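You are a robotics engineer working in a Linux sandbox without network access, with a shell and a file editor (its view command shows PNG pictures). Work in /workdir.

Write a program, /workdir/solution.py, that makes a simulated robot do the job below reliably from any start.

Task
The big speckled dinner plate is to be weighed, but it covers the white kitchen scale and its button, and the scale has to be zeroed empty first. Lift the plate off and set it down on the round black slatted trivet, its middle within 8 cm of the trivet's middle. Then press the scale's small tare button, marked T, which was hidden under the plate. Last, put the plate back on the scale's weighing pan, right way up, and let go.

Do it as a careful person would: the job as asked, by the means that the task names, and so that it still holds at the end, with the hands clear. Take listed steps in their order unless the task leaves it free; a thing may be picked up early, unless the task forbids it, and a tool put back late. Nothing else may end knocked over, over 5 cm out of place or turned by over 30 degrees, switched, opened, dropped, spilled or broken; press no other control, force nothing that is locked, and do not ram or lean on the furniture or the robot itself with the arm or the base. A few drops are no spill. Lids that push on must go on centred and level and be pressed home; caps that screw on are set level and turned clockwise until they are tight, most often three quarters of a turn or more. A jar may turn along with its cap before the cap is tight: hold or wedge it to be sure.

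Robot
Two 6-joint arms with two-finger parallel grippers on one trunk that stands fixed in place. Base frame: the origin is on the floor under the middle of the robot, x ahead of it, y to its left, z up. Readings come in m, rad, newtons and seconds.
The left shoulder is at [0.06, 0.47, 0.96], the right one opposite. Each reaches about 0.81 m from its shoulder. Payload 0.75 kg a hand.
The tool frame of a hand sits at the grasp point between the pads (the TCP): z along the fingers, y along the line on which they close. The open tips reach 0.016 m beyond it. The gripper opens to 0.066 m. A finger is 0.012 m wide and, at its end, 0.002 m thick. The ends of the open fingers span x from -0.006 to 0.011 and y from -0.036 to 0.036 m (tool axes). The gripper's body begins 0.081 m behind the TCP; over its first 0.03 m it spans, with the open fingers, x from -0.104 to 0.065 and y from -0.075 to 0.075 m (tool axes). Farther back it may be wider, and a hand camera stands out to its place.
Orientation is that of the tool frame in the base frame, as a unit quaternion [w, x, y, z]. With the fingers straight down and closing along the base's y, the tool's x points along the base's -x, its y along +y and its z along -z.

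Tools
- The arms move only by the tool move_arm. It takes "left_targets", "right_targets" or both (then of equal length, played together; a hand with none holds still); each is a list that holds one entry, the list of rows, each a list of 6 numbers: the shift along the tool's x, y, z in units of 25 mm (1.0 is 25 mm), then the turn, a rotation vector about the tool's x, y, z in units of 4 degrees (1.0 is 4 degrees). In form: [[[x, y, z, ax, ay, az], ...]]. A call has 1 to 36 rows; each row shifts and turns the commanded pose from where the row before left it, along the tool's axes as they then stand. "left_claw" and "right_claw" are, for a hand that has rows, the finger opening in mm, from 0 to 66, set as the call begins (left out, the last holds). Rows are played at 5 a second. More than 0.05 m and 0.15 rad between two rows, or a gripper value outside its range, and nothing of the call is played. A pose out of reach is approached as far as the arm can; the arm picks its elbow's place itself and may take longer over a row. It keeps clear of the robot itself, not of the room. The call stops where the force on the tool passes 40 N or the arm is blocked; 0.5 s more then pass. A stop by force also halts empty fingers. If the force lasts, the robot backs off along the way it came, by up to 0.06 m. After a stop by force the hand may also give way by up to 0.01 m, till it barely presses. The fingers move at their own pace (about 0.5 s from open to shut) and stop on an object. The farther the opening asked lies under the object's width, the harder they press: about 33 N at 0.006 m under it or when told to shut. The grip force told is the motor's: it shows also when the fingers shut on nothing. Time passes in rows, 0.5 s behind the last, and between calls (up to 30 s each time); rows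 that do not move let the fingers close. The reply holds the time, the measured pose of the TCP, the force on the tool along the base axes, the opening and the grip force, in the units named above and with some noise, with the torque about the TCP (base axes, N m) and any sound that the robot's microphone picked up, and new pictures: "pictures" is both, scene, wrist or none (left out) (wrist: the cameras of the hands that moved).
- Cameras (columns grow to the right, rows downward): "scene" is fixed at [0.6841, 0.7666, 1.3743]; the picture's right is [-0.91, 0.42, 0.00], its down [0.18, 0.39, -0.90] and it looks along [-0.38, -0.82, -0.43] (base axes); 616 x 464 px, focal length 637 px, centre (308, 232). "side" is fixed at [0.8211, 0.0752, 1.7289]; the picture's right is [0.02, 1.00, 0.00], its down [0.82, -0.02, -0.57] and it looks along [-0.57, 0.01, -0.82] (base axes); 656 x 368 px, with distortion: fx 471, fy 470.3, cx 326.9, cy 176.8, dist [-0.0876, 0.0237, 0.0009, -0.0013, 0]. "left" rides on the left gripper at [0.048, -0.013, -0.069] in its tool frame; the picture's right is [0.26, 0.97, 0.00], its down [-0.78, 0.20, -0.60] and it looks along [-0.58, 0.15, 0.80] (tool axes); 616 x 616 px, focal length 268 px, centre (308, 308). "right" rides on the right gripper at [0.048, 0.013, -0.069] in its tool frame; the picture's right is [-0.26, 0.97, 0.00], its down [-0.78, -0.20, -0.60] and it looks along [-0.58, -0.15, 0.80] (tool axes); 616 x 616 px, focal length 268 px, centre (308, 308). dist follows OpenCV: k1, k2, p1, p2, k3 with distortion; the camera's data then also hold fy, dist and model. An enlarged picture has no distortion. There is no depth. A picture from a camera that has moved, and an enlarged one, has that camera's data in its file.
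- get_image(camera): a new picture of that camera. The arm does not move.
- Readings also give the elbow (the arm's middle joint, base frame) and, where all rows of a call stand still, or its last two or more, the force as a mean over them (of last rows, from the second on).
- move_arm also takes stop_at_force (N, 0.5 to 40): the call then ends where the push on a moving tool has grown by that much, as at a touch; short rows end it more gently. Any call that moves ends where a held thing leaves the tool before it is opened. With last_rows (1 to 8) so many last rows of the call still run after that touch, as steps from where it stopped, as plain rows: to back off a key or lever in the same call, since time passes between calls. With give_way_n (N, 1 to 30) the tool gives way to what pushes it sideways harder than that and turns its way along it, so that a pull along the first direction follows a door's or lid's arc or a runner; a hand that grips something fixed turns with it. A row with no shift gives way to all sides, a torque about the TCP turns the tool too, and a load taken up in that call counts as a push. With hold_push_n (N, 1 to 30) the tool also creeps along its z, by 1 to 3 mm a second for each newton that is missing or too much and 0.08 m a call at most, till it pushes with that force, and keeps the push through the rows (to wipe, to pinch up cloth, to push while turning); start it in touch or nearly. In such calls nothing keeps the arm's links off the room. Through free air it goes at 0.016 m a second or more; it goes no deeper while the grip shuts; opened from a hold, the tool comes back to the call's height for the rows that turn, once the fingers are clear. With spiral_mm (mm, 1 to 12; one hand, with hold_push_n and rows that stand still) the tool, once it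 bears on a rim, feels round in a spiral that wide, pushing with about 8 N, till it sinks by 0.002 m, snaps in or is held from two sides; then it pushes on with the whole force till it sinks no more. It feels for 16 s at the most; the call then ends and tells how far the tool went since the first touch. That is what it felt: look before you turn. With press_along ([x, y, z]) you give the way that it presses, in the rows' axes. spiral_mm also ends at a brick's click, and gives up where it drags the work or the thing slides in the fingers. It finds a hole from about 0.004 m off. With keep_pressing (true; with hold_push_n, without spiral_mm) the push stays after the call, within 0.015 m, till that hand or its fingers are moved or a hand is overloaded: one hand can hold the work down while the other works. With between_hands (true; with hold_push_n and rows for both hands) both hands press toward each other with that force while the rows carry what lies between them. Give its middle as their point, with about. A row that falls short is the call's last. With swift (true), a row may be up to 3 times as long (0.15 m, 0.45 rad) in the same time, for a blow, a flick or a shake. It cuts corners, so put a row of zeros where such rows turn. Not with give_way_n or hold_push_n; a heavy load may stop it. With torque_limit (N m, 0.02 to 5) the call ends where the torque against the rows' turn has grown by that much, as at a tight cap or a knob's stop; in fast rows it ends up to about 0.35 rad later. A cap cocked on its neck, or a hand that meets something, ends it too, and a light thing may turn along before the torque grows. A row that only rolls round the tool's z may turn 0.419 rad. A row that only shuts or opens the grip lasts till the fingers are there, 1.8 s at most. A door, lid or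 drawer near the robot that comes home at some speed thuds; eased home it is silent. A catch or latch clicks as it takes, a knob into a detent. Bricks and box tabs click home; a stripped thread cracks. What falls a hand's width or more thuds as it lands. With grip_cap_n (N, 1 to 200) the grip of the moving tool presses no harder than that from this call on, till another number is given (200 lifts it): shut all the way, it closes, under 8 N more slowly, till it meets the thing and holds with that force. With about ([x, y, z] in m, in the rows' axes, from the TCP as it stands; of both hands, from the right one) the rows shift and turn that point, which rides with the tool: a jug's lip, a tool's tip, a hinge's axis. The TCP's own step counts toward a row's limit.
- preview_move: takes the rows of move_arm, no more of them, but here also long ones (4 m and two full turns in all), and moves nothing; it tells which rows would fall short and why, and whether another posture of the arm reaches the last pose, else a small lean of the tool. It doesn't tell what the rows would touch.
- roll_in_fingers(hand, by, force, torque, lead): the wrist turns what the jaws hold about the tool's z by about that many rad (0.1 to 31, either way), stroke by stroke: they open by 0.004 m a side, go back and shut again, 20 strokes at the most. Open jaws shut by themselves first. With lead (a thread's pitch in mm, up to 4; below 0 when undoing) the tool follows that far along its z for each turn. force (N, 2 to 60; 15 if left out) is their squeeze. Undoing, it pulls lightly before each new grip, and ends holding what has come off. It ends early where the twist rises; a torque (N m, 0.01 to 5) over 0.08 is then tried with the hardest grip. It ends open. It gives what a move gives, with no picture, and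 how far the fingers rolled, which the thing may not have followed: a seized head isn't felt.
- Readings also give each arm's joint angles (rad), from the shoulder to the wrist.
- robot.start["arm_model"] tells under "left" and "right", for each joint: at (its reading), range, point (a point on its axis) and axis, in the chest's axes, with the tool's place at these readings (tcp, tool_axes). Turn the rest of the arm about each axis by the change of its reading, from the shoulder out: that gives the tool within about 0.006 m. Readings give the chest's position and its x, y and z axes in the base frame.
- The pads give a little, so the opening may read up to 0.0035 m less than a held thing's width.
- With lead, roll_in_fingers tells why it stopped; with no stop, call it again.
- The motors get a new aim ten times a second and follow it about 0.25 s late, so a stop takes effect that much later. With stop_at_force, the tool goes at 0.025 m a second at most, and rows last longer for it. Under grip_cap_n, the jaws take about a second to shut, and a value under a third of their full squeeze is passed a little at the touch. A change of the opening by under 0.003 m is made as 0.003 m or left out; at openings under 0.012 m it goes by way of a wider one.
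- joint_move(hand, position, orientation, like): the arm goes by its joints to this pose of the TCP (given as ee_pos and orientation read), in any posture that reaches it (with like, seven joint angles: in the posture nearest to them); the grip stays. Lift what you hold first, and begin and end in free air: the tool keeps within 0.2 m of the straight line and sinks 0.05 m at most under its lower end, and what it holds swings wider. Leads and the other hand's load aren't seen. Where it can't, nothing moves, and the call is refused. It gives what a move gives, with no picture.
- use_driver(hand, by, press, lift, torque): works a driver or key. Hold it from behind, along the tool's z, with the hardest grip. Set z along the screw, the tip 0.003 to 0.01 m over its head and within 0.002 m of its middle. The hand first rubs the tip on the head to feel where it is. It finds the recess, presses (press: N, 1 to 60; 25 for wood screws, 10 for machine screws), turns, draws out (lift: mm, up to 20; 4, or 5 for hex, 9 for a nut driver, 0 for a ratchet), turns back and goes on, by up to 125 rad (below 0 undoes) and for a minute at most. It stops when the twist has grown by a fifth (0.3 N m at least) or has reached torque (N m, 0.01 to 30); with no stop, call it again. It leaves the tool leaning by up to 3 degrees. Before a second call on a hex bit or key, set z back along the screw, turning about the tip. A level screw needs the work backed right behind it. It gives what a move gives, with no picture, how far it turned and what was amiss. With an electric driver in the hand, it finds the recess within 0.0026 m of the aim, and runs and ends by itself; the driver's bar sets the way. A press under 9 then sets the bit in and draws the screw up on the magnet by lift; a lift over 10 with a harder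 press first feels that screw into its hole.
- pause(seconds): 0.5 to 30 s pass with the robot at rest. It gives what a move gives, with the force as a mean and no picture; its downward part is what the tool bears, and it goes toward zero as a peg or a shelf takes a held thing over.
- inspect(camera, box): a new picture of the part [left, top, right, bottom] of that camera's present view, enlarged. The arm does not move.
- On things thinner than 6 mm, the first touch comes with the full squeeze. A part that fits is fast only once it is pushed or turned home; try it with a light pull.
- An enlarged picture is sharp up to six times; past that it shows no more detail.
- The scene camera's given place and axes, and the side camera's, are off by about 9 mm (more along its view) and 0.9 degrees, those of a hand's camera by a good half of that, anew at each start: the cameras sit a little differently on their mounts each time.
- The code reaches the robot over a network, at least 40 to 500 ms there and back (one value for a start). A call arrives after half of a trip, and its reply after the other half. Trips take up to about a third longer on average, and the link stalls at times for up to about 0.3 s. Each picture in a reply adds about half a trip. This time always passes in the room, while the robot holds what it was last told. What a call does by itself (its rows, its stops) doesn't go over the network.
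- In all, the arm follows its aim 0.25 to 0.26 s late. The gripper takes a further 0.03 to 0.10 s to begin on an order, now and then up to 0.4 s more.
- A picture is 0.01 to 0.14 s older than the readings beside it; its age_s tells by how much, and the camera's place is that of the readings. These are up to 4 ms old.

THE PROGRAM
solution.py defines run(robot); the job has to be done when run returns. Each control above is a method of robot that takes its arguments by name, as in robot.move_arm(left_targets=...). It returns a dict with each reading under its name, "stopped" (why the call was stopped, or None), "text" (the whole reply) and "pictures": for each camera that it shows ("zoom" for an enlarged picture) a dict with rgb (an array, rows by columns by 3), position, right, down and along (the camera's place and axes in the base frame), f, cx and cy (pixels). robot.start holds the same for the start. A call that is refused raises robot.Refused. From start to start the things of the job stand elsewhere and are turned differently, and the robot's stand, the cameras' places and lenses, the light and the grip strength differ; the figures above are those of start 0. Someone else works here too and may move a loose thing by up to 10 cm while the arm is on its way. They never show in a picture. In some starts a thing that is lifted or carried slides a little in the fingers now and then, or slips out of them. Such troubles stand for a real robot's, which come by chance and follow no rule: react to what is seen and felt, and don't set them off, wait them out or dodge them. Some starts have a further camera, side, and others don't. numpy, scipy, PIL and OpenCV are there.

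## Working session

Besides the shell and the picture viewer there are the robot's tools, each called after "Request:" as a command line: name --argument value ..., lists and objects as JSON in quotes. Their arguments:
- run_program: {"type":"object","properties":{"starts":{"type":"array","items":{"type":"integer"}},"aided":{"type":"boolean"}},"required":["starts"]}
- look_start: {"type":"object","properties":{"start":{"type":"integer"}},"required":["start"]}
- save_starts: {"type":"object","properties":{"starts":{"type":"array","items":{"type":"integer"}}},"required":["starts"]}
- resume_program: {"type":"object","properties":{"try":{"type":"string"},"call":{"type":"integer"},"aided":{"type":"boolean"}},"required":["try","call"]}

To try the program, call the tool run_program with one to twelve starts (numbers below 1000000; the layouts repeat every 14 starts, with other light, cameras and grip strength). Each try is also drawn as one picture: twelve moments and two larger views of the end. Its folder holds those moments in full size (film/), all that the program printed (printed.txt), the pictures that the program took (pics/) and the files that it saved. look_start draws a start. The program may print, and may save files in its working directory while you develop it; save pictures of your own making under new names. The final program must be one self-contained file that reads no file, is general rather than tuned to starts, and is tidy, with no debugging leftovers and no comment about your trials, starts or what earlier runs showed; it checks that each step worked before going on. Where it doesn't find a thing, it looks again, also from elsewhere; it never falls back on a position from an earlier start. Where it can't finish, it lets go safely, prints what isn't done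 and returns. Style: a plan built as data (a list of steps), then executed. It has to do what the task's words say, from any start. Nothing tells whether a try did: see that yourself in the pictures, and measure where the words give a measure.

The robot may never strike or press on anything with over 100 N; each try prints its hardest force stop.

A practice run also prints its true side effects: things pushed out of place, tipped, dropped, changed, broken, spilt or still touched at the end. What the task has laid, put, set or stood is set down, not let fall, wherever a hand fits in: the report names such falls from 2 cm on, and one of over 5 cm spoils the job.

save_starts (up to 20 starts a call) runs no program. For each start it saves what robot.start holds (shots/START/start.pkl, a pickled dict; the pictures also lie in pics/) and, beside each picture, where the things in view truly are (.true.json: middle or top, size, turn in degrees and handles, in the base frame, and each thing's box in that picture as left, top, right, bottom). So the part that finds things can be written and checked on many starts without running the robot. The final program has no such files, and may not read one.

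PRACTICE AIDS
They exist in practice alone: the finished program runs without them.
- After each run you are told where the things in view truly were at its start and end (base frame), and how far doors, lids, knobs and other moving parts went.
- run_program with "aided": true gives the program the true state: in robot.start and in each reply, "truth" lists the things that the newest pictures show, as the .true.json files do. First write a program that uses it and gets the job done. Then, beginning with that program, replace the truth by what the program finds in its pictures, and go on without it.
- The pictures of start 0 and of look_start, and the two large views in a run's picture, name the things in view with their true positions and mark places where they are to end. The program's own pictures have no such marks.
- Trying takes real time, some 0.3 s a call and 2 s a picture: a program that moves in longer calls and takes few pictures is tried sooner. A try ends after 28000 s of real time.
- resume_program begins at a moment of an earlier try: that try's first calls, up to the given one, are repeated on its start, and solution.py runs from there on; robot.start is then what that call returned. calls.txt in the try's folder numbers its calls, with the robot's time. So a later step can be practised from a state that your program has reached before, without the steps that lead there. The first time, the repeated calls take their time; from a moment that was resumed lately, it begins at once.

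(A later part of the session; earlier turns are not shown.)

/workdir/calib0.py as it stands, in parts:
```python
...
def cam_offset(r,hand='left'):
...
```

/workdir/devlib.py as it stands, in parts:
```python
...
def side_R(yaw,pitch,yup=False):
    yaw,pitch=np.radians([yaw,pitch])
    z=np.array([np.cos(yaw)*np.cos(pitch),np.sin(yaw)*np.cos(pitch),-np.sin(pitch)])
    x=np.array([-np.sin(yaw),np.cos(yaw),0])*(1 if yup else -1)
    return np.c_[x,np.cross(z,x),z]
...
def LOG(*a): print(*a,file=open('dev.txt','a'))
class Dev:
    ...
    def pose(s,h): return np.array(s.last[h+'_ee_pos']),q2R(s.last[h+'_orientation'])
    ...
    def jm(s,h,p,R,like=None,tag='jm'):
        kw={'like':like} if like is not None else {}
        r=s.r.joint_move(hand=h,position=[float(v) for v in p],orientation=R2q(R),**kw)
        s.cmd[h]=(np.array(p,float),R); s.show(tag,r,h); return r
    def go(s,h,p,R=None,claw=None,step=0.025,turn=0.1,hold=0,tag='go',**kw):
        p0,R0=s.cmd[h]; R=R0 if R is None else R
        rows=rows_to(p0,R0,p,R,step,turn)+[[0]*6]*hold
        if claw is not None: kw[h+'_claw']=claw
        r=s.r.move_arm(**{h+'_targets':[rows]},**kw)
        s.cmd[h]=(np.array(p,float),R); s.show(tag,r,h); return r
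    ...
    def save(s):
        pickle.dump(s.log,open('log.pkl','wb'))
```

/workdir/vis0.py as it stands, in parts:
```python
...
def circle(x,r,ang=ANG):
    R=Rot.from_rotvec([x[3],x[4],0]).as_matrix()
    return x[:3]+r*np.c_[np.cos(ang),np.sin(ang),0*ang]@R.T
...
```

View /workdir/my/a.png

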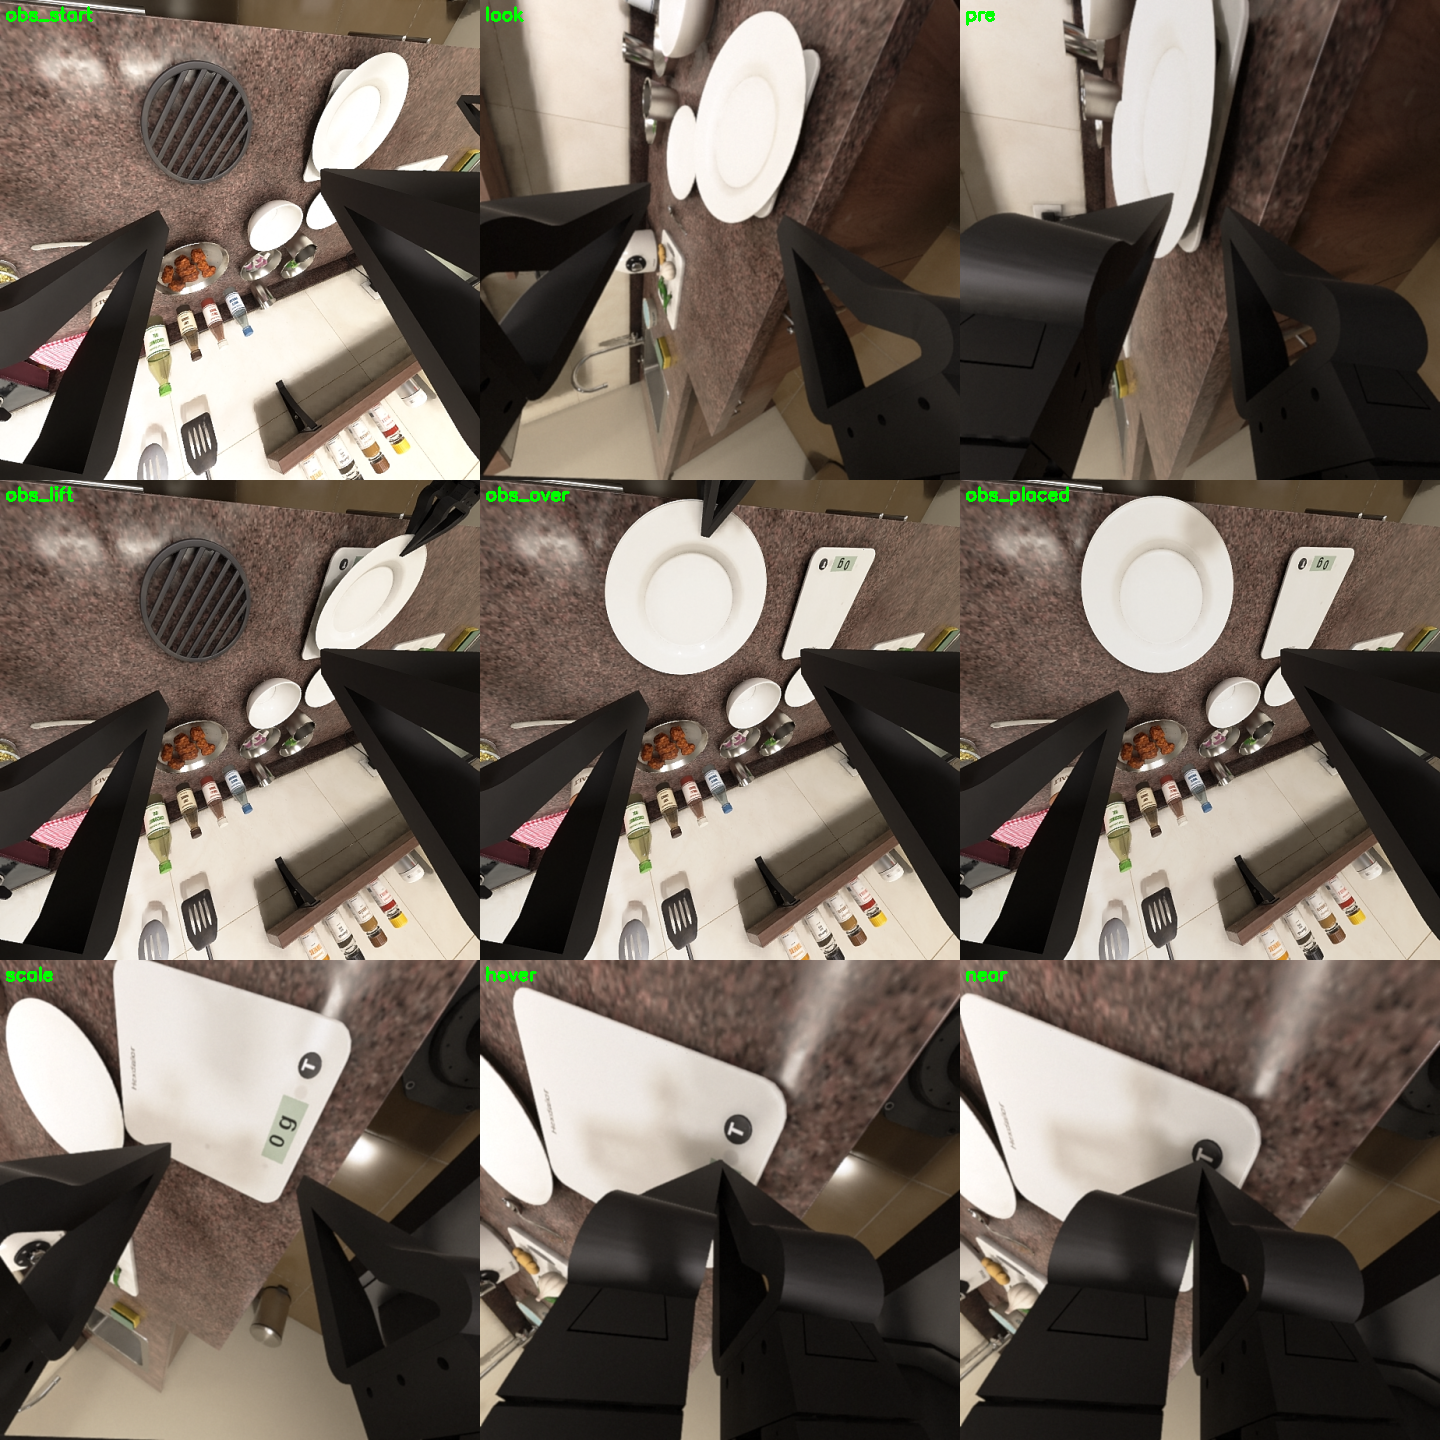

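```bash
cd /workdir && cp exp.py exp_full.py && cat > exp2.py <<'EOF'
def look_R(pic,Rt,cpos,target,v=170):
    Rc=Rt.T@np.c_[pic['right'],pic['down'],pic['along']]
    a=np.array(target)-cpos; a/=np.linalg.norm(a); r=np.array([0,1.,0]); r-=a*(r@a); r/=np.linalg.norm(r)
    C=np.c_[r,np.cross(a,r),a]@Rot.from_rotvec([-np.arctan((308-v)/268),0,0]).as_matrix()
    return Rot.from_matrix(C@Rc.T).as_matrix()
def U(y): return np.array([np.cos(np.radians(y)),np.sin(np.radians(y)),0])
def run(robot):
    D=Dev(robot)
    try: job(robot,D)
    finally:
        for t,r in D.log:
            if 'pictures' in r: r['pictures']={k:{**v,'rgb':cv2.imencode('.png',v['rgb'])[1]} for k,v in r['pictures'].items()}
        D.save()
def job(robot,D):
    T={}
    def tr(r,tag=''):
        for t in r.get('truth',[]): T[t['name']+('T' if 'top' in t else '')]=t
        LOG('     truth',tag,[(t['name'][:6],t['centre']) for t in r.get('truth',[]) if 'centre' in t])
    def obs(tag):
        r=robot.get_image(camera='right'); D.log.append(('obs_'+tag,r)); tr(r,tag); return r
    tr(robot.start)
    d=cam_offset(robot.start); LOG('cam',d)
    pr,Rr=D.pose('right'); pic=robot.start['pictures']['right']; off=Rr.T@(pic['position']-pr)
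    cp=np.array([0.31,-0.19,1.28]); Ro=look_R(pic,Rr,cp,[0.44,-0.01,0.93])
    D.go('right',cp-Ro@off,Ro,step=0.04)
    obs('start')
    def pick_yaw(c):
        for y in range(-10,-60,-5):
            w=np.array(c)-0.28*U(y); w[2]=1.02
            if np.linalg.norm(w-[0.06,0.47,0.96])<0.55 and w[0]>0.10: break
        return y
    c=np.array(T['dinner plate']['centre'])
    yaw=pick_yaw(c); R=side_R(yaw,27); u=U(yaw)
    p=c-0.19*u; p[2]=1.06
    D.jm('left',p+[0,0,0.04],R,like=[1.1,0,0,2.4,1.6,-0.8,0.4])
    r=D.go('left',p,R,claw=66,hold=2,pictures='wrist',tag='look'); tr(r)
    p=c-0.17*u; p[2]=1.0
    r=D.go('left',p,R,hold=2,pictures='wrist',tag='look2'); tr(r)
    obs('look2')
EOF
cat devlib.py vis0.py calib0.py exp2.py > solution.py
```

```text
(no output)
```

Request:
run_program --starts '[7,8,9,10,11,12,13,14,15,16,17,18]' --aided true

```text
start 7: the program ran to its end; ended at 13 s after 6 calls; force stops 0; side effects: none; picture: runs/007_start7/film.png
truly, at the start (base frame, m): dinner plate middle [0.449, 0.205, 0.939], turned -90.0 degrees; trivet top [0.438, -0.067, 0.928], turned 25.0 degrees; kitchen scale pan top [0.489, 0.205, 0.928], turned -90.0 degrees; kitchen scale middle [0.471, 0.205, 0.919], turned -90.0 degrees; trivet middle [0.438, -0.067, 0.919], turned 25.0 degrees; chilli seed bowl middle [0.64, -0.5, 0.929], turned -90.0 degrees; front left burner knob middle [0.522, -0.772, 0.954], turned to 0.0 degrees (shut 0.0, open 170.0); serving plate middle [0.68, 0.275, 0.92], turned -90.0 degrees; sauce bowl middle [0.665, 0.035, 0.944], turned -90.0 degrees; tablespoon middle [0.625, -0.335, 0.919], turned 82.0 degrees
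truly, at the end (base frame, m): dinner plate middle [0.449, 0.205, 0.939], turned -90.0 degrees; trivet top [0.438, -0.067, 0.928], turned 25.0 degrees; kitchen scale pan top [0.489, 0.205, 0.928], turned -90.0 degrees; kitchen scale middle [0.471, 0.205, 0.919], turned -90.0 degrees; trivet middle [0.438, -0.067, 0.919], turned 25.0 degrees; serving plate middle [0.68, 0.275, 0.92], turned -90.0 degrees; tablespoon middle [0.625, -0.335, 0.919], turned 82.0 degrees; sauce bowl middle [0.665, 0.035, 0.944], turned -90.0 degrees
truly, parts that move: front left burner knob turns from 0 (shut) to 170 (open) degrees: 0 at the start, 0 to 0 on the way, 0 at the end

start 8: the program ran to its end; ended at 12 s after 6 calls; force stops 0; side effects: none; picture: runs/007_start8/film.png
truly, at the start (base frame, m): dinner plate middle [0.449, 0.205, 0.939], turned -90.0 degrees; trivet top [0.456, -0.066, 0.928], turned -100.0 degrees; kitchen scale tare button middle [0.385, 0.15, 0.929], slid to -0.0 (shut 0.0, open 0.002); kitchen scale pan top [0.489, 0.205, 0.928], turned -90.0 degrees; kitchen scale middle [0.471, 0.205, 0.919], turned -90.0 degrees; trivet middle [0.456, -0.066, 0.919], turned -100.0 degrees; chilli seed bowl middle [0.64, -0.5, 0.929], turned -90.0 degrees; front left burner knob middle [0.522, -0.772, 0.954], turned to 0.0 degrees (shut 0.0, open 170.0); tablespoon middle [0.625, -0.335, 0.919], turned 82.0 degrees
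truly, at the end (base frame, m): dinner plate middle [0.449, 0.205, 0.939], turned -90.0 degrees; trivet top [0.456, -0.066, 0.928], turned -100.0 degrees; kitchen scale tare button middle [0.385, 0.15, 0.929], slid to -0.0 (shut 0.0, open 0.002); kitchen scale pan top [0.489, 0.205, 0.928], turned -90.0 degrees; kitchen scale middle [0.471, 0.205, 0.919], turned -90.0 degrees; trivet middle [0.456, -0.066, 0.919], turned -100.0 degrees; serving plate middle [0.68, 0.275, 0.92], turned -90.0 degrees; tablespoon middle [0.625, -0.335, 0.919], turned 82.0 degrees; sauce bowl middle [0.665, 0.035, 0.944], turned -90.0 degrees
truly, parts that move: kitchen scale tare button slides from 0 (shut) to 2 (open) mm: -0 at the start, -0 to -0 on the way, -0 at the end; front left burner knob turns from 0 (shut) to 170 (open) degrees: 0 at the start, 0 to 0 on the way, 0 at the end

start 9: the program ran to its end; ended at 12 s after 6 calls; force stops 0; side effects: none; picture: runs/007_start9/film.png
truly, at the start (base frame, m): dinner plate middle [0.399, 0.205, 0.939], turned -90.0 degrees; trivet top [0.377, -0.042, 0.928], turned 127.0 degrees; kitchen scale pan top [0.439, 0.205, 0.928], turned -90.0 degrees; kitchen scale middle [0.421, 0.205, 0.919], turned -90.0 degrees; serving plate middle [0.63, 0.275, 0.92], turned -90.0 degrees; igniter button middle [0.49, -0.707, 0.951], slid to -0.0 (shut 0.0, open 0.006); chilli seed bowl middle [0.59, -0.5, 0.929], turned -90.0 degrees; front left burner knob middle [0.472, -0.772, 0.954], turned to 0.0 degrees (shut 0.0, open 170.0); tablespoon middle [0.575, -0.335, 0.919], turned 82.0 degrees; teaspoon middle [0.64, 0.445, 0.917], turned -10.0 degrees; trivet middle [0.377, -0.042, 0.919], turned 127.0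 degrees; garlic bulb middle [0.6, 0.585, 0.947], turned -70.0 degrees; steel skimmer middle [0.558, -0.815, 1.103], turned -142.0 degrees; sauce bowl middle [0.615, 0.035, 0.944], turned -90.0 degrees; steel kadai middle [0.622, -0.76, 1.076], turned -89.0 degrees
truly, at the end (base frame, m): dinner plate middle [0.399, 0.205, 0.939], turned -90.0 degrees; trivet top [0.377, -0.042, 0.928], turned 127.0 degrees; kitchen scale pan top [0.439, 0.205, 0.928], turned -90.0 degrees; kitchen scale middle [0.421, 0.205, 0.919], turned -90.0 degrees; trivet middle [0.377, -0.042, 0.919], turned 127.0 degrees; tablespoon middle [0.575, -0.335, 0.919], turned 82.0 degrees; serving plate middle [0.63, 0.275, 0.92], turned -90.0 degrees; sauce bowl middle [0.615, 0.035, 0.944], turned -90.0 degrees; fried fish piece middle [0.691, -0.155, 0.928], turned -179.0 degrees; fried fish piece middle [0.702, -0.197, 0.927], turned 112.0 degrees
truly, parts that move: igniter button slides from 0 (shut) to 6 (open) mm: -0 at the start, -0 to -0 on the way, -0 at the end; front left burner knob turns from 0 (shut) to 170 (open) degrees: 0 at the start, 0 to 0 on the way, 0 at the end

start 10: the program ran to its end; ended at 12 s after 6 calls; force stops 0; side effects: none; picture: runs/007_start10/film.png
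truly, at the start (base frame, m): dinner plate middle [0.399, 0.205, 0.939], turned -90.0 degrees; trivet top [0.343, -0.052, 0.928], turned -93.0 degrees; kitchen scale tare button middle [0.335, 0.15, 0.929], slid to -0.0 (shut 0.0, open 0.002); kitchen scale pan top [0.439, 0.205, 0.928], turned -90.0 degrees; kitchen scale middle [0.421, 0.205, 0.919], turned -90.0 degrees; serving plate middle [0.63, 0.275, 0.92], turned -90.0 degrees; trivet middle [0.343, -0.052, 0.919], turned -93.0 degrees; chilli seed bowl middle [0.59, -0.5, 0.929], turned -90.0 degrees; sauce bowl middle [0.615, 0.035, 0.944], turned -90.0 degrees; front left burner knob middle [0.472, -0.772, 0.954], turned to 0.0 degrees (shut 0.0, open 170.0); tablespoon middle [0.575, -0.335, 0.919], turned 82.0 degrees; teaspoon middle [0.64, 0.445, 0.917], turned -10.0 degrees; steel skimmer middle [0.558, -0.815, 1.103], turned -142.0 degrees; steel kadai middle [0.622, -0.76, 1.076], turned -89.0 degrees
truly, at the end (base frame, m): dinner plate middle [0.399, 0.205, 0.939], turned -90.0 degrees; trivet top [0.343, -0.052, 0.928], turned -93.0 degrees; kitchen scale tare button middle [0.335, 0.15, 0.929], slid to -0.0 (shut 0.0, open 0.002); kitchen scale pan top [0.439, 0.205, 0.928], turned -90.0 degrees; kitchen scale middle [0.421, 0.205, 0.919], turned -90.0 degrees; trivet middle [0.343, -0.052, 0.919], turned -93.0 degrees; serving plate middle [0.63, 0.275, 0.92], turned -90.0 degrees; tablespoon middle [0.575, -0.335, 0.919], turned 82.0 degrees; sauce bowl middle [0.615, 0.035, 0.944], turned -90.0 degrees; fried fish piece middle [0.691, -0.155, 0.928], turned -179.0 degrees
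truly, parts that move: kitchen scale tare button slides from 0 (shut) to 2 (open) mm: -0 at the start, -0 to -0 on the way, -0 at the end; front left burner knob turns from 0 (shut) to 170 (open) degrees: 0 at the start, 0 to 0 on the way, 0 at the end

start 11: the program ran to its end; ended at 12 s after 6 calls; force stops 0; side effects: none; picture: runs/007_start11/film.png
truly, at the start (base frame, m): dinner plate middle [0.449, 0.205, 0.939], turned -90.0 degrees; trivet top [0.424, -0.015, 0.928], turned 93.0 degrees; kitchen scale tare button middle [0.385, 0.15, 0.929], slid to -0.0 (shut 0.0, open 0.002); kitchen scale pan top [0.489, 0.205, 0.928], turned -90.0 degrees; trivet middle [0.424, -0.015, 0.919], turned 93.0 degrees; kitchen scale middle [0.471, 0.205, 0.919], turned -90.0 degrees; serving plate middle [0.68, 0.275, 0.92], turned -90.0 degrees; garlic bulb middle [0.65, 0.585, 0.947], turned -70.0 degrees; sauce bowl middle [0.665, 0.035, 0.944], turned -90.0 degrees; teaspoon middle [0.69, 0.445, 0.917], turned -10.0 degrees
truly, at the end (base frame, m): dinner plate middle [0.449, 0.205, 0.939], turned -90.0 degrees; trivet top [0.424, -0.015, 0.928], turned 93.0 degrees; kitchen scale tare button middle [0.385, 0.15, 0.929], slid to -0.0 (shut 0.0, open 0.002); kitchen scale pan top [0.489, 0.205, 0.928], turned -90.0 degrees; kitchen scale middle [0.471, 0.205, 0.919], turned -90.0 degrees; trivet middle [0.424, -0.015, 0.919], turned 93.0 degrees; serving plate middle [0.68, 0.275, 0.92], turned -90.0 degrees; tablespoon middle [0.625, -0.335, 0.919], turned 82.0 degrees; sauce bowl middle [0.665, 0.035, 0.944], turned -90.0 degrees
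truly, parts that move: kitchen scale tare button slides from 0 (shut) to 2 (open) mm: -0 at the start, -0 to -0 on the way, -0 at the end

start 12: the program ran to its end; ended at 10 s after 6 calls; force stops 0; side effects: none; picture: runs/007_start12/film.png
truly, at the start (base frame, m): dinner plate middle [0.499, 0.205, 0.939], turned -90.0 degrees; trivet top [0.48, -0.214, 0.928], turned -70.0 degrees; kitchen scale pan top [0.539, 0.205, 0.928], turned -90.0 degrees; kitchen scale middle [0.521, 0.205, 0.919], turned -90.0 degrees; trivet middle [0.48, -0.214, 0.919], turned -70.0 degrees; serving plate middle [0.73, 0.275, 0.92], turned -90.0 degrees
truly, at the end (base frame, m): dinner plate middle [0.499, 0.205, 0.939], turned -90.0 degrees; trivet top [0.48, -0.214, 0.928], turned -70.0 degrees; kitchen scale pan top [0.539, 0.205, 0.928], turned -90.0 degrees; kitchen scale middle [0.521, 0.205, 0.919], turned -90.0 degrees; trivet middle [0.48, -0.214, 0.919], turned -70.0 degrees; serving plate middle [0.73, 0.275, 0.92], turned -90.0 degrees; sauce bowl middle [0.715, 0.035, 0.944], turned -90.0 degrees

start 13: the program ran to its end; ended at 10 s after 6 calls; force stops 0; side effects: none; picture: runs/007_start13/film.png
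truly, at the start (base frame, m): dinner plate middle [0.449, 0.205, 0.939], turned -90.0 degrees; trivet top [0.429, -0.111, 0.928], turned -174.0 degrees; kitchen scale pan top [0.489, 0.205, 0.928], turned -90.0 degrees; kitchen scale middle [0.471, 0.205, 0.919], turned -90.0 degrees; trivet middle [0.429, -0.111, 0.919], turned -174.0 degrees; serving plate middle [0.68, 0.275, 0.92], turned -90.0 degrees; teaspoon middle [0.69, 0.445, 0.917], turned -10.0 degrees; garlic bulb middle [0.65, 0.585, 0.947], turned -70.0 degrees; sauce bowl middle [0.665, 0.035, 0.944], turned -90.0 degrees
truly, at the end (base frame, m): dinner plate middle [0.449, 0.205, 0.939], turned -90.0 degrees; trivet top [0.429, -0.111, 0.928], turned -174.0 degrees; kitchen scale pan top [0.489, 0.205, 0.928], turned -90.0 degrees; kitchen scale middle [0.471, 0.205, 0.919], turned -90.0 degrees; trivet middle [0.429, -0.111, 0.919], turned -174.0 degrees; serving plate middle [0.68, 0.275, 0.92], turned -90.0 degrees; sauce bowl middle [0.665, 0.035, 0.944], turned -90.0 degrees; tablespoon middle [0.625, -0.335, 0.919], turned 82.0 degrees

start 14: the program ran to its end; ended at 11 s after 6 calls; force stops 0; side effects: none; picture: runs/007_start14/film.png
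truly, at the start (base frame, m): dinner plate middle [0.449, 0.255, 0.939], turned -90.0 degrees; trivet top [0.446, -0.076, 0.928], turned -36.0 degrees; kitchen scale tare button middle [0.385, 0.2, 0.929], slid to -0.0 (shut 0.0, open 0.002); kitchen scale pan top [0.489, 0.255, 0.928], turned -90.0 degrees; trivet middle [0.446, -0.076, 0.919], turned -36.0 degrees; kitchen scale middle [0.471, 0.255, 0.919], turned -90.0 degrees; serving plate middle [0.68, 0.325, 0.92], turned -90.0 degrees; sauce bowl middle [0.665, 0.085, 0.944], turned -90.0 degrees
truly, at the end (base frame, m): dinner plate middle [0.449, 0.255, 0.939], turned -90.0 degrees; trivet top [0.446, -0.076, 0.928], turned -36.0 degrees; kitchen scale tare button middle [0.385, 0.2, 0.929], slid to -0.0 (shut 0.0, open 0.002); kitchen scale pan top [0.489, 0.255, 0.928], turned -90.0 degrees; kitchen scale middle [0.471, 0.255, 0.919], turned -90.0 degrees; trivet middle [0.446, -0.076, 0.919], turned -36.0 degrees; tablespoon middle [0.625, -0.285, 0.919], turned 82.0 degrees; serving plate middle [0.68, 0.325, 0.92], turned -90.0 degrees; sauce bowl middle [0.665, 0.085, 0.944], turned -90.0 degrees
truly, parts that move: kitchen scale tare button slides from 0 (shut) to 2 (open) mm: -0 at the start, -0 to -0 on the way, -0 at the end

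start 15: the program ran to its end; ended at 11 s after 6 calls; force stops 0; side effects: none; picture: runs/007_start15/film.png
truly, at the start (base frame, m): dinner plate middle [0.449, 0.205, 0.939], turned -90.0 degrees; trivet top [0.394, -0.056, 0.928], turned 11.0 degrees; kitchen scale pan top [0.489, 0.205, 0.928], turned -90.0 degrees; trivet middle [0.394, -0.056, 0.919], turned 11.0 degrees; kitchen scale middle [0.471, 0.205, 0.919], turned -90.0 degrees; serving plate middle [0.68, 0.275, 0.92], turned -90.0 degrees; sauce bowl middle [0.665, 0.035, 0.944], turned -90.0 degrees
truly, at the end (base frame, m): dinner plate middle [0.449, 0.205, 0.939], turned -90.0 degrees; trivet top [0.394, -0.056, 0.928], turned 11.0 degrees; kitchen scale pan top [0.489, 0.205, 0.928], turned -90.0 degrees; kitchen scale middle [0.471, 0.205, 0.919], turned -90.0 degrees; trivet middle [0.394, -0.056, 0.919], turned 11.0 degrees; serving plate middle [0.68, 0.275, 0.92], turned -90.0 degrees; tablespoon middle [0.625, -0.335, 0.919], turned 82.0 degrees; sauce bowl middle [0.665, 0.035, 0.944], turned -90.0 degrees

start 16: the program ran to its end; ended at 11 s after 6 calls; force stops 0; side effects: none; picture: runs/007_start16/film.png
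truly, at the start (base frame, m): dinner plate middle [0.449, 0.255, 0.939], turned -90.0 degrees; trivet top [0.409, -0.025, 0.928], turned -114.0 degrees; kitchen scale tare button middle [0.385, 0.2, 0.929], slid to -0.0 (shut 0.0, open 0.002); kitchen scale pan top [0.489, 0.255, 0.928], turned -90.0 degrees; kitchen scale middle [0.471, 0.255, 0.919], turned -90.0 degrees; serving plate middle [0.68, 0.325, 0.92], turned -90.0 degrees; igniter button middle [0.54, -0.657, 0.951], slid to -0.0 (shut 0.0, open 0.006); trivet middle [0.409, -0.025, 0.919], turned -114.0 degrees; front left burner knob middle [0.522, -0.722, 0.954], turned to 0.0 degrees (shut 0.0, open 170.0); sauce bowl middle [0.665, 0.085, 0.944], turned -90.0 degrees; chilli seed bowl middle [0.64, -0.45, 0.929], turned -90.0 degrees; teaspoon middle [0.69, 0.495, 0.917], turned -10.0 degrees; steel skimmer middle [0.608, -0.765, 1.103], turned -142.0 degrees; garlic bulb middle [0.65, 0.635, 0.947], turned -70.0 degrees
truly, at the end (base frame, m): dinner plate middle [0.449, 0.255, 0.939], turned -90.0 degrees; trivet top [0.409, -0.025, 0.928], turned -114.0 degrees; kitchen scale tare button middle [0.385, 0.2, 0.929], slid to -0.0 (shut 0.0, open 0.002); kitchen scale pan top [0.489, 0.255, 0.928], turned -90.0 degrees; kitchen scale middle [0.471, 0.255, 0.919], turned -90.0 degrees; trivet middle [0.409, -0.025, 0.919], turned -114.0 degrees; serving plate middle [0.68, 0.325, 0.92], turned -90.0 degrees; tablespoon middle [0.625, -0.285, 0.919], turned 82.0 degrees; sauce bowl middle [0.665, 0.085, 0.944], turned -90.0 degrees
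truly, parts that move: kitchen scale tare button slides from 0 (shut) to 2 (open) mm: -0 at the start, -0 to -0 on the way, -0 at the end; igniter button slides from 0 (shut) to 6 (open) mm: -0 at the start, -0 to -0 on the way, -0 at the end; front left burner knob turns from 0 (shut) to 170 (open) degrees: 0 at the start, 0 to 0 on the way, 0 at the end

start 17: the program ran to its end; ended at 12 s after 6 calls; force stops 0; side effects: none; picture: runs/007_start17/film.png
truly, at the start (base frame, m): dinner plate middle [0.499, 0.155, 0.939], turned -90.0 degrees; trivet top [0.481, -0.085, 0.928], turned -122.0 degrees; kitchen scale pan top [0.539, 0.155, 0.928], turned -90.0 degrees; trivet middle [0.481, -0.085, 0.919], turned -122.0 degrees; kitchen scale middle [0.521, 0.155, 0.919], turned -90.0 degrees
truly, at the end (base frame, m): dinner plate middle [0.499, 0.155, 0.939], turned -90.0 degrees; trivet top [0.481, -0.085, 0.928], turned -122.0 degrees; kitchen scale pan top [0.539, 0.155, 0.928], turned -90.0 degrees; kitchen scale middle [0.521, 0.155, 0.919], turned -90.0 degrees; trivet middle [0.481, -0.085, 0.919], turned -122.0 degrees; serving plate middle [0.73, 0.225, 0.92], turned -90.0 degrees; sauce bowl middle [0.715, -0.015, 0.944], turned -90.0 degrees

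start 18: the program ran to its end; ended at 13 s after 6 calls; force stops 0; side effects: none; picture: runs/007_start18/film.png
truly, at the start (base frame, m): dinner plate middle [0.399, 0.255, 0.939], turned -90.0 degrees; trivet top [0.356, 0.033, 0.928], turned 63.0 degrees; kitchen scale pan top [0.439, 0.255, 0.928], turned -90.0 degrees; kitchen scale middle [0.421, 0.255, 0.919], turned -90.0 degrees; garlic bulb middle [0.6, 0.635, 0.947], turned -70.0 degrees; igniter button middle [0.49, -0.657, 0.951], slid to -0.0 (shut 0.0, open 0.006); teaspoon middle [0.64, 0.495, 0.917], turned -10.0 degrees; serving plate middle [0.63, 0.325, 0.92], turned -90.0 degrees; front left burner knob middle [0.472, -0.722, 0.954], turned to 0.0 degrees (shut 0.0, open 170.0); chilli seed bowl middle [0.59, -0.45, 0.929], turned -90.0 degrees; steel skimmer middle [0.558, -0.765, 1.103], turned -142.0 degrees; ginger root middle [0.69, 0.645, 0.932], turned -80.0 degrees; steel kadai middle [0.622, -0.71, 1.076], turned -89.0 degrees; chilli middle [0.595, 0.77, 0.931], turned -95.0 degrees; plastic board middle [0.645, 0.71, 0.915], turned -88.0 degrees; tablespoon middle [0.575, -0.285, 0.919], turned 82.0 degrees
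truly, at the end (base frame, m): dinner plate middle [0.399, 0.255, 0.939], turned -90.0 degrees; trivet top [0.356, 0.033, 0.928], turned 63.0 degrees; kitchen scale pan top [0.439, 0.255, 0.928], turned -90.0 degrees; kitchen scale middle [0.421, 0.255, 0.919], turned -90.0 degrees; trivet middle [0.356, 0.033, 0.919], turned 63.0 degrees; tablespoon middle [0.575, -0.285, 0.919], turned 82.0 degrees; serving plate middle [0.63, 0.325, 0.92], turned -90.0 degrees; sauce bowl middle [0.615, 0.085, 0.944], turned -90.0 degrees; fried fish piece middle [0.691, -0.105, 0.928], turned -179.0 degrees
truly, parts that move: igniter button slides from 0 (shut) to 6 (open) mm: -0 at the start, -0 to -0 on the way, -0 at the end; front left burner knob turns from 0 (shut) to 170 (open) degrees: 0 at the start, 0 to 0 on the way, 0 at the end
```

```bash
cd /workdir && cat > data.py <<'EOF'
import pickle,glob,cv2,numpy as np,os
def load(run):
    out=[];T={}
    for tag,r in pickle.load(open(f'runs/{run}/log.pkl','rb')):
        for t in r.get('truth',[]):
            if 'centre' in t: T[t['name']]=t
        if r.get('pictures'):
            r=dict(r); r['pictures']={k:{**v,'rgb':cv2.imdecode(v['rgb'],1)} for k,v in r['pictures'].items()}
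            out.append((tag,r,dict(T)))
    return out
def runs(*pre): return sorted((os.path.basename(p) for q in pre for p in glob.glob(f'runs/{q}*')),key=lambda s:(s[:3],int(s.split('start')[1])))
def sheet(ims,cols,w,out='my/a.png'):
    L=[]
    for im,t in ims:
        im=cv2.resize(np.ascontiguousarray(im[...,::-1]),(w,w*im.shape[0]//im.shape[1]),interpolation=cv2.INTER_AREA); cv2.putText(im,t,(4,14),0,0.5,(0,255,0),1); L.append(im)
    h=max(i.shape[0] for i in L); L=[np.pad(i,((0,h-i.shape[0]),(0,0),(0,0))) for i in L]
    while len(L)%cols: L.append(L[0]*0)
    cv2.imwrite(out,np.vstack([np.hstack(L[i:i+cols]) for i in range(0,len(L),cols)]))
EOF
python -c "
from data import *
ims=[]
for run in runs('006','007'):
    for tag,r,T in load(run):
        if tag=='obs_start': ims.append((r['pictures']['right']['rgb'][:340],run))
sheet(ims,3,500)
"
```

```text
(no output)
```

View /workdir/my/a.png

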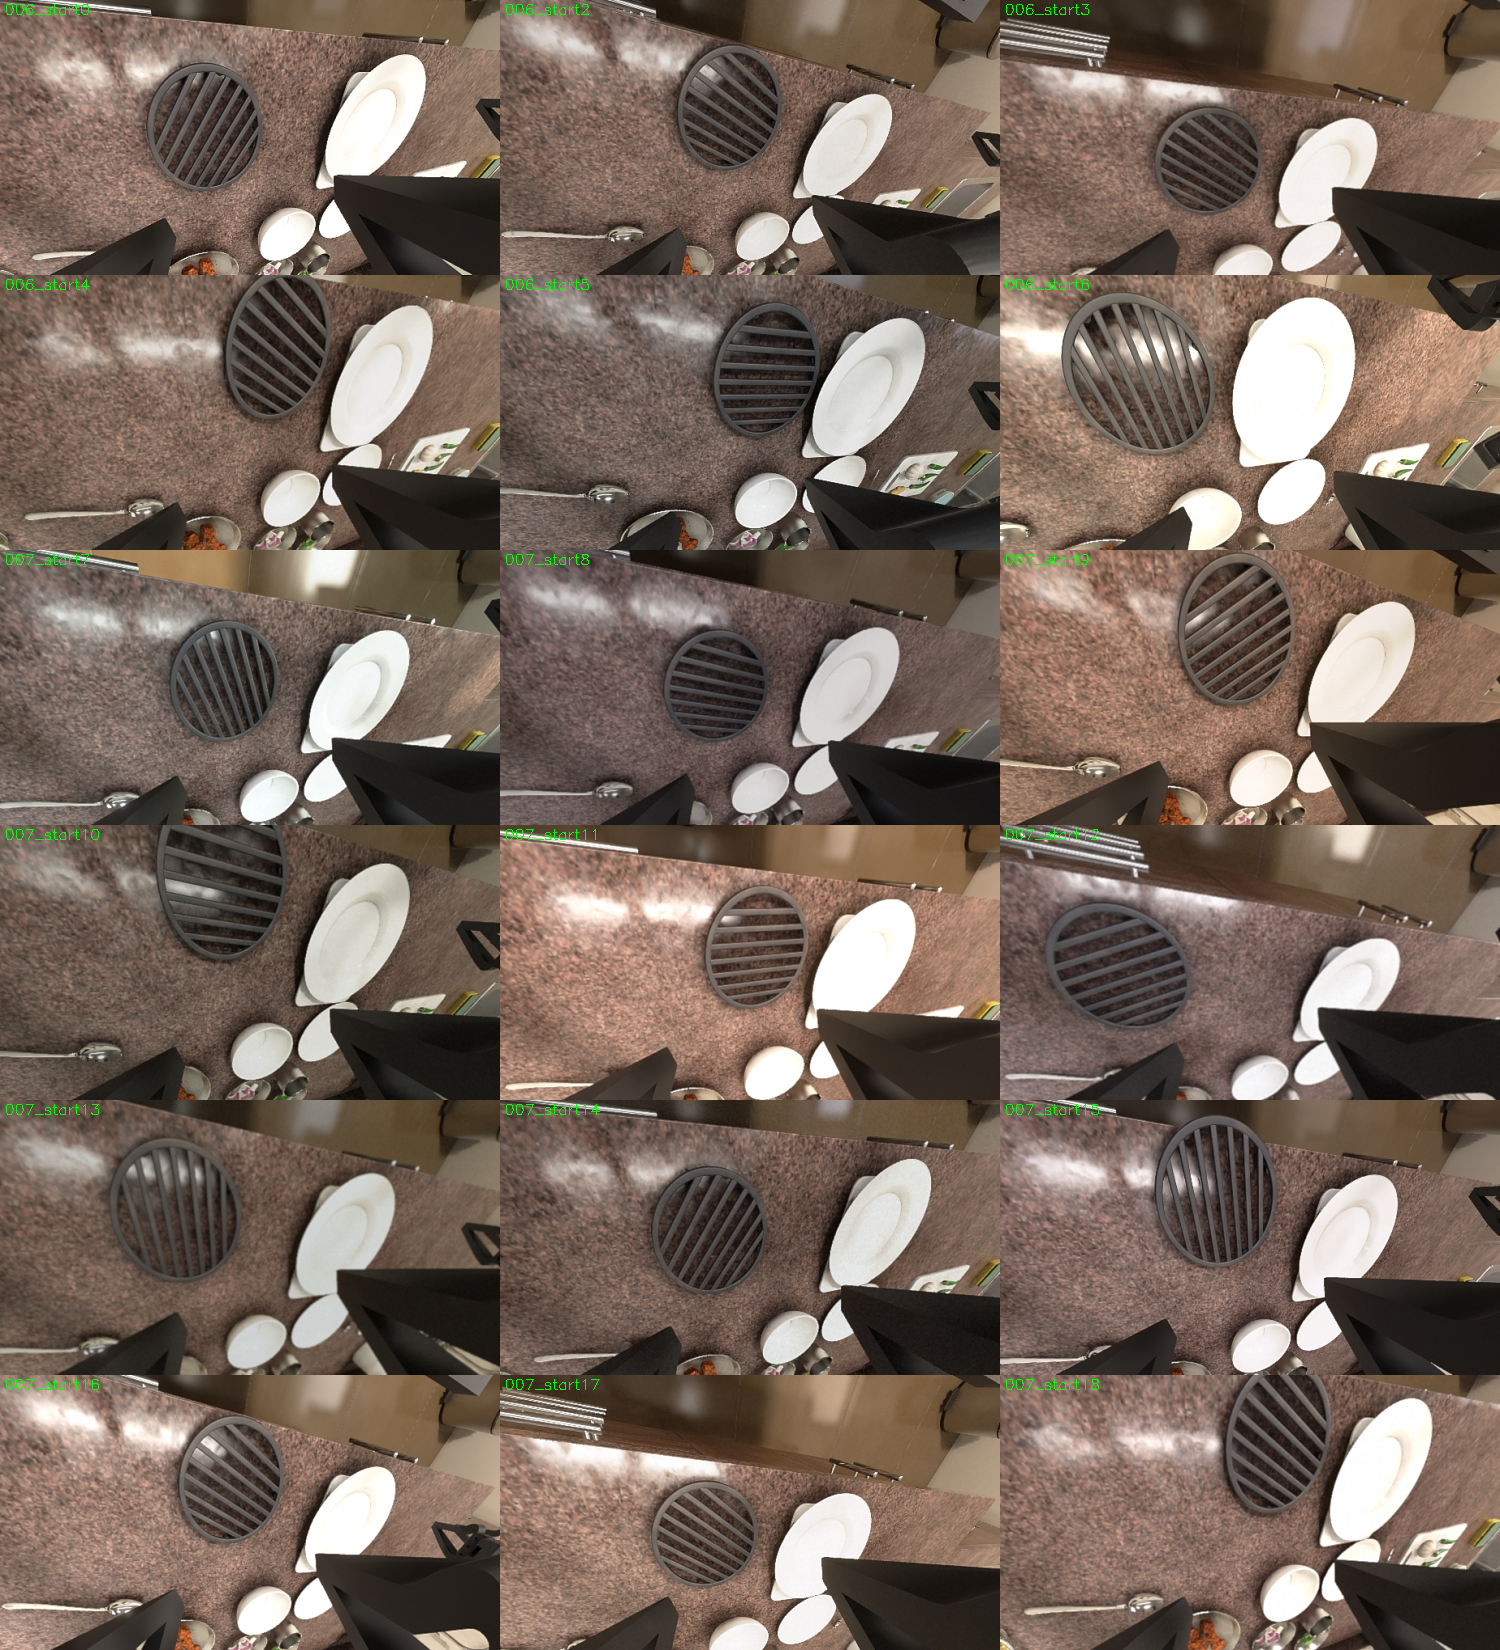

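```bash
cd /workdir && mkdir -p src && cat > src/a_head.py <<'EOF'
"""Weigh the dinner plate: plate to the trivet, press tare, plate back onto the scale.

The left hand does the work. The right hand stays above the counter and lends its camera as an
observer. Lengths are in metres; a thing's pose is [x, y, z, tilt about x, tilt about y, yaw].
"""
import cv2
import numpy as np
from scipy.ndimage import map_coordinates
from scipy.optimize import least_squares
from scipy.spatial.transform import Rotation

# Sizes of the things.
COUNTER_Z = 0.910
SUPPORT_Z = 0.928                       # top of the scale and of the trivet
PLATE_RADIUS, FOOT_RADIUS, PLATE_HEIGHT = 0.114, 0.060, 0.020
RIM_Z = SUPPORT_Z + PLATE_HEIGHT
TRIVET_RADIUS, SLAT_PITCH = 0.090, 0.0215
SCALE_HALF, SCALE_CORNER = np.array([0.110, 0.085]), 0.015
PAN_ON_SCALE = np.array([0.018, 0.0, 0.0])
BUTTON_ON_SCALE, BUTTON_RADIUS = np.array([-0.086, -0.055, 0.003]), 0.010
UP = np.array([0.0, 0.0, 1.0])


class Trouble(Exception):
    """A step did not do what it should."""


EOF
cat > src/b_geom.py <<'EOF'
# ---------------------------------------------------------------- geometry

def unit(v):
    return v / np.linalg.norm(v, axis=-1, keepdims=True)


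def turn(rotvec):
    return Rotation.from_rotvec(rotvec).as_matrix()


def rotvec(matrix):
    return Rotation.from_matrix(matrix).as_rotvec()


def heading(yaw):
    return np.array([np.cos(yaw), np.sin(yaw), 0.0])


def placed(pose, points):
    """Points of a thing, given in its own axes, in the base frame."""
    return pose[:3] + points @ (turn([pose[3], pose[4], 0]) @ turn(UP * pose[5])).T


def level(x, y, z, yaw=0.0):
    return np.array([x, y, z, 0.0, 0.0, yaw])


def tilt_of(pose):
    return np.degrees(np.hypot(pose[3], pose[4]))


def gap(a, b):
    return np.hypot(a[0] - b[0], a[1] - b[1])


def span(reach, step):
    return np.arange(-reach, reach + step / 2, step)


def grid(*axes):
    return np.stack(np.meshgrid(*axes, indexing="ij"), -1).reshape(-1, len(axes))


CIRCLE = np.array([heading(a) for a in np.linspace(0, 2 * np.pi, 120, endpoint=False)])
RIM = CIRCLE * PLATE_RADIUS


def scale_outline():
    half = np.append(SCALE_HALF, 1.0)
    box = CIRCLE / np.max(abs(CIRCLE) / half, axis=1, keepdims=True)
    core = np.clip(box, SCALE_CORNER - half, half - SCALE_CORNER)
    return core + SCALE_CORNER * unit(box - core)


SCALE_OUTLINE = scale_outline()


EOF
cat > src/c_vision.py <<'EOF'
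# ---------------------------------------------------------------- seeing

class View:
    """A picture with the camera that took it."""

    def __init__(self, picture):
        self.rgb = picture["rgb"].astype(np.float32)
        self.position = np.array(picture["position"], float)
        self.axes = turn(rotvec(np.column_stack([picture[k] for k in ("right", "down", "along")])))
        self.focal = picture["f"]
        self.centre = np.array([picture["cx"], picture["cy"]]) - 0.5
        self.gray = cv2.GaussianBlur(cv2.cvtColor(self.rgb, cv2.COLOR_RGB2GRAY), (0, 0), 0.8)
        self.white = np.percentile(self.gray, 98)

    def project(self, points):
        local = (points - self.position) @ self.axes
        return local[..., :2] / np.maximum(local[..., 2:], 1e-3) * self.focal + self.centre

    def at(self, image, points):
        return sample(image, self.project(points))


def sample(image, pixels):
    """Values of the image at these pixels, nan outside it."""
    return map_coordinates(image, [pixels[..., 1], pixels[..., 0]], order=1, cval=np.nan)


def best_apart(poses, scores, count, apart=0.03):
    """The best-scoring poses, no two of them close together."""
    picked, scores = [], scores.copy()
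    while len(picked) < count and scores.max() > 0:
        picked.append(poses[scores.argmax()])
        scores[np.linalg.norm(poses[:, :2] - picked[-1][:2], axis=1) < apart] = 0
    return picked


def search_white(view, outline, centres, turns, count):
    """Rough poses at which the outline is white inside and darker outside."""
    poses, scores = [], []
    for angles in turns:
        ring = placed(np.r_[0, 0, 0, angles], outline[::3])
        inner = view.at(view.gray, centres[:, None] + 0.88 * ring)
        outer = view.at(view.gray, centres[:, None] + 1.12 * ring)
        core = view.at(view.gray, centres[:, None] + 0.45 * ring[::5])
        edge = np.clip(np.nan_to_num(inner - outer) / (0.25 * view.white), 0, 1)
        scores.append((edge * (inner > 0.6 * view.white)).mean(1) * (core > 0.6 * view.white).mean(1))
        poses.append(np.column_stack([centres, np.tile(angles, (len(centres), 1))]))
    return best_apart(np.vstack(poses), np.concatenate(scores), count)


def fit_outline(view, outline, start, leeway, reaches, dark=False):
    """Fit an outline to the edges near it. Gives the pose and the share that lies on an edge."""
    pose, start = np.array(start, float), np.array(start, float)
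    for reach in reaches:
        pixels = view.project(placed(pose, outline))
        normals = unit((np.roll(pixels, -1, 0) - np.roll(pixels, 1, 0)) @ [[0, -1], [1, 0]])
        normals *= np.sign(np.sum(normals * (pixels - pixels.mean(0)))) * (-1 if dark else 1)
        steps = span(reach + 1, 0.25)
        values = sample(view.gray, pixels[:, None] + normals[:, None] * steps[:, None])
        drops = np.nan_to_num(values[:, :-8] - values[:, 8:]) * (values[:, :-8] > 0.45 * view.white)
        edges = pixels + normals * steps[drops.argmax(1) + 4][:, None]
        seen = drops.max(1) > 0.06 * view.white

        def misses(p):
            return np.sum((view.project(placed(p, outline)) - edges) * normals, 1)[seen]

        pose = least_squares(lambda p: np.r_[misses(p), (p - start) / leeway], pose, loss="cauchy",
                             f_scale=max(0.6, reach / 8), x_scale=[0.01] * 3 + [0.1] * 3).x
    return pose, np.sum(abs(misses(pose)) < 1.0) / len(outline)


def find_plate(view, around, reach, heights, max_tilt):
    """Pose of the dinner plate's rim, or None. Its size tells it from the other crockery."""
    step = 0.012
    centres = grid(around[0] + span(reach, step), around[1] + span(reach, step),
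                   np.linspace(*heights, 3))
    ahead = unit((np.r_[around[:2], 0] - view.position)[:2])
    turns = [(-ahead[1] * a, ahead[0] * a, 0) for a in np.radians(max_tilt) * np.array([-0.6, 0, 0.6])]
    best, best_share = None, 0.5
    for start in search_white(view, RIM, centres, turns, 4):
        pose, share = fit_outline(view, RIM, start, [0.1, 0.1, 0.05, 0.3, 0.3, 1e-3], (14, 10, 6, 3, 2))
        if share > best_share and heights[0] <= pose[2] <= heights[1] and tilt_of(pose) < max_tilt:
            best, best_share = pose, share
    return best
EOF
cat > vt.py <<'EOF'
exec(''.join(open(f'src/{n}.py').read() for n in ('a_head','b_geom','c_vision')))
from data import *
import time
np.set_printoptions(precision=3,suppress=True,linewidth=200)
def draw(view,pose,outline,im=None,col=(255,0,0)):
    im=view.rgb.astype(np.uint8).copy() if im is None else im
    if pose is not None:
        for u in view.project(placed(pose,outline))[::2]: cv2.circle(im,(int(round(u[0])),int(round(u[1]))),1,col,-1)
    return im
EOF
cat > t_plate.py <<'EOF'
from vt import *
for run in runs('005','006','007'):
    for tag,r,T in load(run):
        if tag in('obs_start','look','look2'):
            v=View(list(r['pictures'].values())[0]); c=np.array(T['dinner plate']['centre']); t=time.time()
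            if tag=='obs_start': p=find_plate(v,[0.45,0.05],0.36,(RIM_Z-0.045,RIM_Z+0.045),10)
            else: p=find_plate(v,c,0.1,(RIM_Z-0.045,RIM_Z+0.045),12)
            if p is None: print(run,tag,'NONE'); continue
            sh=fit_outline(v,RIM,p,[0.1, 0.1, 0.05, 0.3, 0.3, 1e-3],(2,))[1]
            print(run,tag,((p[:3]-c-[0,0,0.009])*1000).round(),np.degrees(p[3:5]).round(1),round(sh,2),round(time.time()-t,1))
EOF
python t_plate.py
```

```text
005_start1 obs_start [-1. -8. -3.] [-1.2 -0.8] 0.93 0.7
005_start1 look [-7.  7. -3.] [1.5 0.6] 0.86 0.2
005_start1 look [-4.  9. -3.] [1.7 0.1] 0.98 0.2
006_start0 obs_start [-35.  -8.  -2.] [-0.9 -0.7] 0.83 0.5
006_start0 look [ 7. -1. -5.] [0.8 0.4] 0.88 0.2
006_start0 look [ 9. -1. -2.] [0.8 0.3] 1.0 0.2
006_start2 obs_start [ 26. -22. -31.] [-2.  2.] 0.99 0.4
006_start2 look [ -9.  17. -26.] [-0.9  4.9] 0.88 0.2
006_start3 obs_start [296. 120. -43.] [ 1.3 -1.1] 0.98 0.6
006_start3 look [  2. -21.  29.] [ 1.7 -4.5] 0.66 0.2
006_start3 look [-10. -23.  29.] [ 0.9 -4.9] 0.54 0.3
006_start4 obs_start [-13. -11.  -8.] [-2.  -3.1] 0.92 0.5
006_start4 look [-5.  1.  1.] [-1.9 -0.3] 0.87 0.2
006_start4 look [-5.  3.  2.] [-1.8  0.3] 1.0 0.2
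006_start5 obs_start [7. 2. 8.] [1.7 1.3] 0.93 0.6
006_start5 look [  9.  14. -18.] [0.2 2.2] 0.88 0.2
006_start5 look [ 16.  18. -16.] [0.1 2.1] 0.78 0.2
006_start6 obs_start [ 8.  2. 10.] [-1.3 -3.6] 0.82 0.5
006_start6 look [0. 8. 7.] [ 1.2 -0.3] 0.87 0.2
006_start6 look [0. 8. 5.] [ 1.2 -0.3] 1.0 0.2
007_start7 obs_start [ 1.  5. 11.] [ 0.4 -1.9] 0.87 0.5
007_start7 look [-1. 18.  2.] [1.9 0.6] 0.88 0.2
007_start7 look2 [ 1. 18.  4.] [1.8 0.3] 0.8 0.3
007_start8 obs_start [ 2. -3. -5.] [-0.3  0.8] 0.94 0.5
007_start8 look [ -9.  18. -26.] [3.6 3.8] 0.87 0.2
007_start8 look2 [ -3.  19. -22.] [3.4 3.4] 0.84 0.2
007_start9 obs_start [18. -2.  5.] [ 1.1 -0.4] 0.78 0.4
007_start9 look [-13.  12. -12.] [-1.1  3.5] 0.88 0.2
007_start9 look2 [-7. 15. -9.] [-1.5  2.9] 0.78 0.2
007_start10 obs_start [  5. -14.  -8.] [-1.6 -1. ] 0.93 0.5
007_start10 look [ -7. -13.  13.] [ 0.4 -2.2] 0.71 0.2
007_start10 look2 [ -9. -15.  11.] [ 0.5 -1.9] 0.57 0.3
007_start11 obs_start [-6.  5. 18.] [ 1.4 -2.5] 0.76 0.5
007_start11 look [ 7. -6. 10.] [ 4.3 -2.2] 0.85 0.2
007_start11 look2 [  4. -10.   7.] [ 4.4 -1.9] 0.62 0.2
007_start12 obs_start [-5.  6. 16.] [3.5 2.7] 0.77 0.6
007_start12 look [ 5. -6.  9.] [ 2.8 -2.4] 0.82 0.2
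007_start12 look2 [  3. -10.   7.] [ 2.8 -2.2] 0.62 0.2
007_start13 obs_start [ -6. -15. -14.] [-1.7  0.7] 0.86 0.5
007_start13 look [-10.  27.  -4.] [0.8 1. ] 0.88 0.2
007_start13 look2 [-6. 28.  2.] [0.4 0.2] 0.82 0.2
007_start14 obs_start [-32.  -7.   2.] [-0.8 -0.4] 0.93 0.4
007_start14 look [ 1. -2.  5.] [ 1.2 -0.3] 0.86 0.2
007_start14 look2 [ 1. -2.  4.] [ 1.3 -0.2] 0.65 0.2
007_start15 obs_start [ -6. -13. -11.] [-1.8 -0.5] 0.83 0.5
007_start15 look [-3.  9. -1.] [1.7 0.1] 0.88 0.2
007_start15 look2 [-1.  9.  0.] [ 1.6 -0.1] 0.72 0.2
007_start16 obs_start [ 19. -20. -28.] [-1.5  1.7] 0.8 0.5
007_start16 look [-12.  15. -24.] [-0.8  4.4] 0.89 0.2
007_start16 look2 [ -4.  23. -21.] [-1.2  4. ] 0.84 0.3
007_start17 obs_start [ 7. -3. 10.] [ 0.8 -0.9] 0.82 0.4
007_start17 look [  4. -16.  20.] [ 1.5 -4.9] 0.71 0.2
007_start17 look2 [ -4. -22.  15.] [ 1.5 -4.1] 0.53 0.2
007_start18 obs_start [-18. -10. -14.] [-2.3 -2.6] 0.95 0.5
007_start18 look [ 9. -3.  5.] [-1.  -0.6] 0.88 0.2
007_start18 look2 [10. -3.  5.] [-1.  -0.7] 0.65 0.3
```

```bash
cd /workdir && cat > t2.py <<'EOF'
from vt import *
ims=[]
for run in ('006_start3','007_start10','007_start17','007_start16','007_start11'):
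    for tag,r,T in load(run):
        if tag in('look','look2'):
            v=View(list(r['pictures'].values())[0]); c=np.array(T['dinner plate']['centre'])
            p=find_plate(v,c,0.1,(RIM_Z-0.045,RIM_Z+0.045),12)
            ims.append((draw(v,p,RIM)[:400,100:500],run+tag))
sheet(ims,5,320)
EOF
python t2.py
```

```text
(no output)
```

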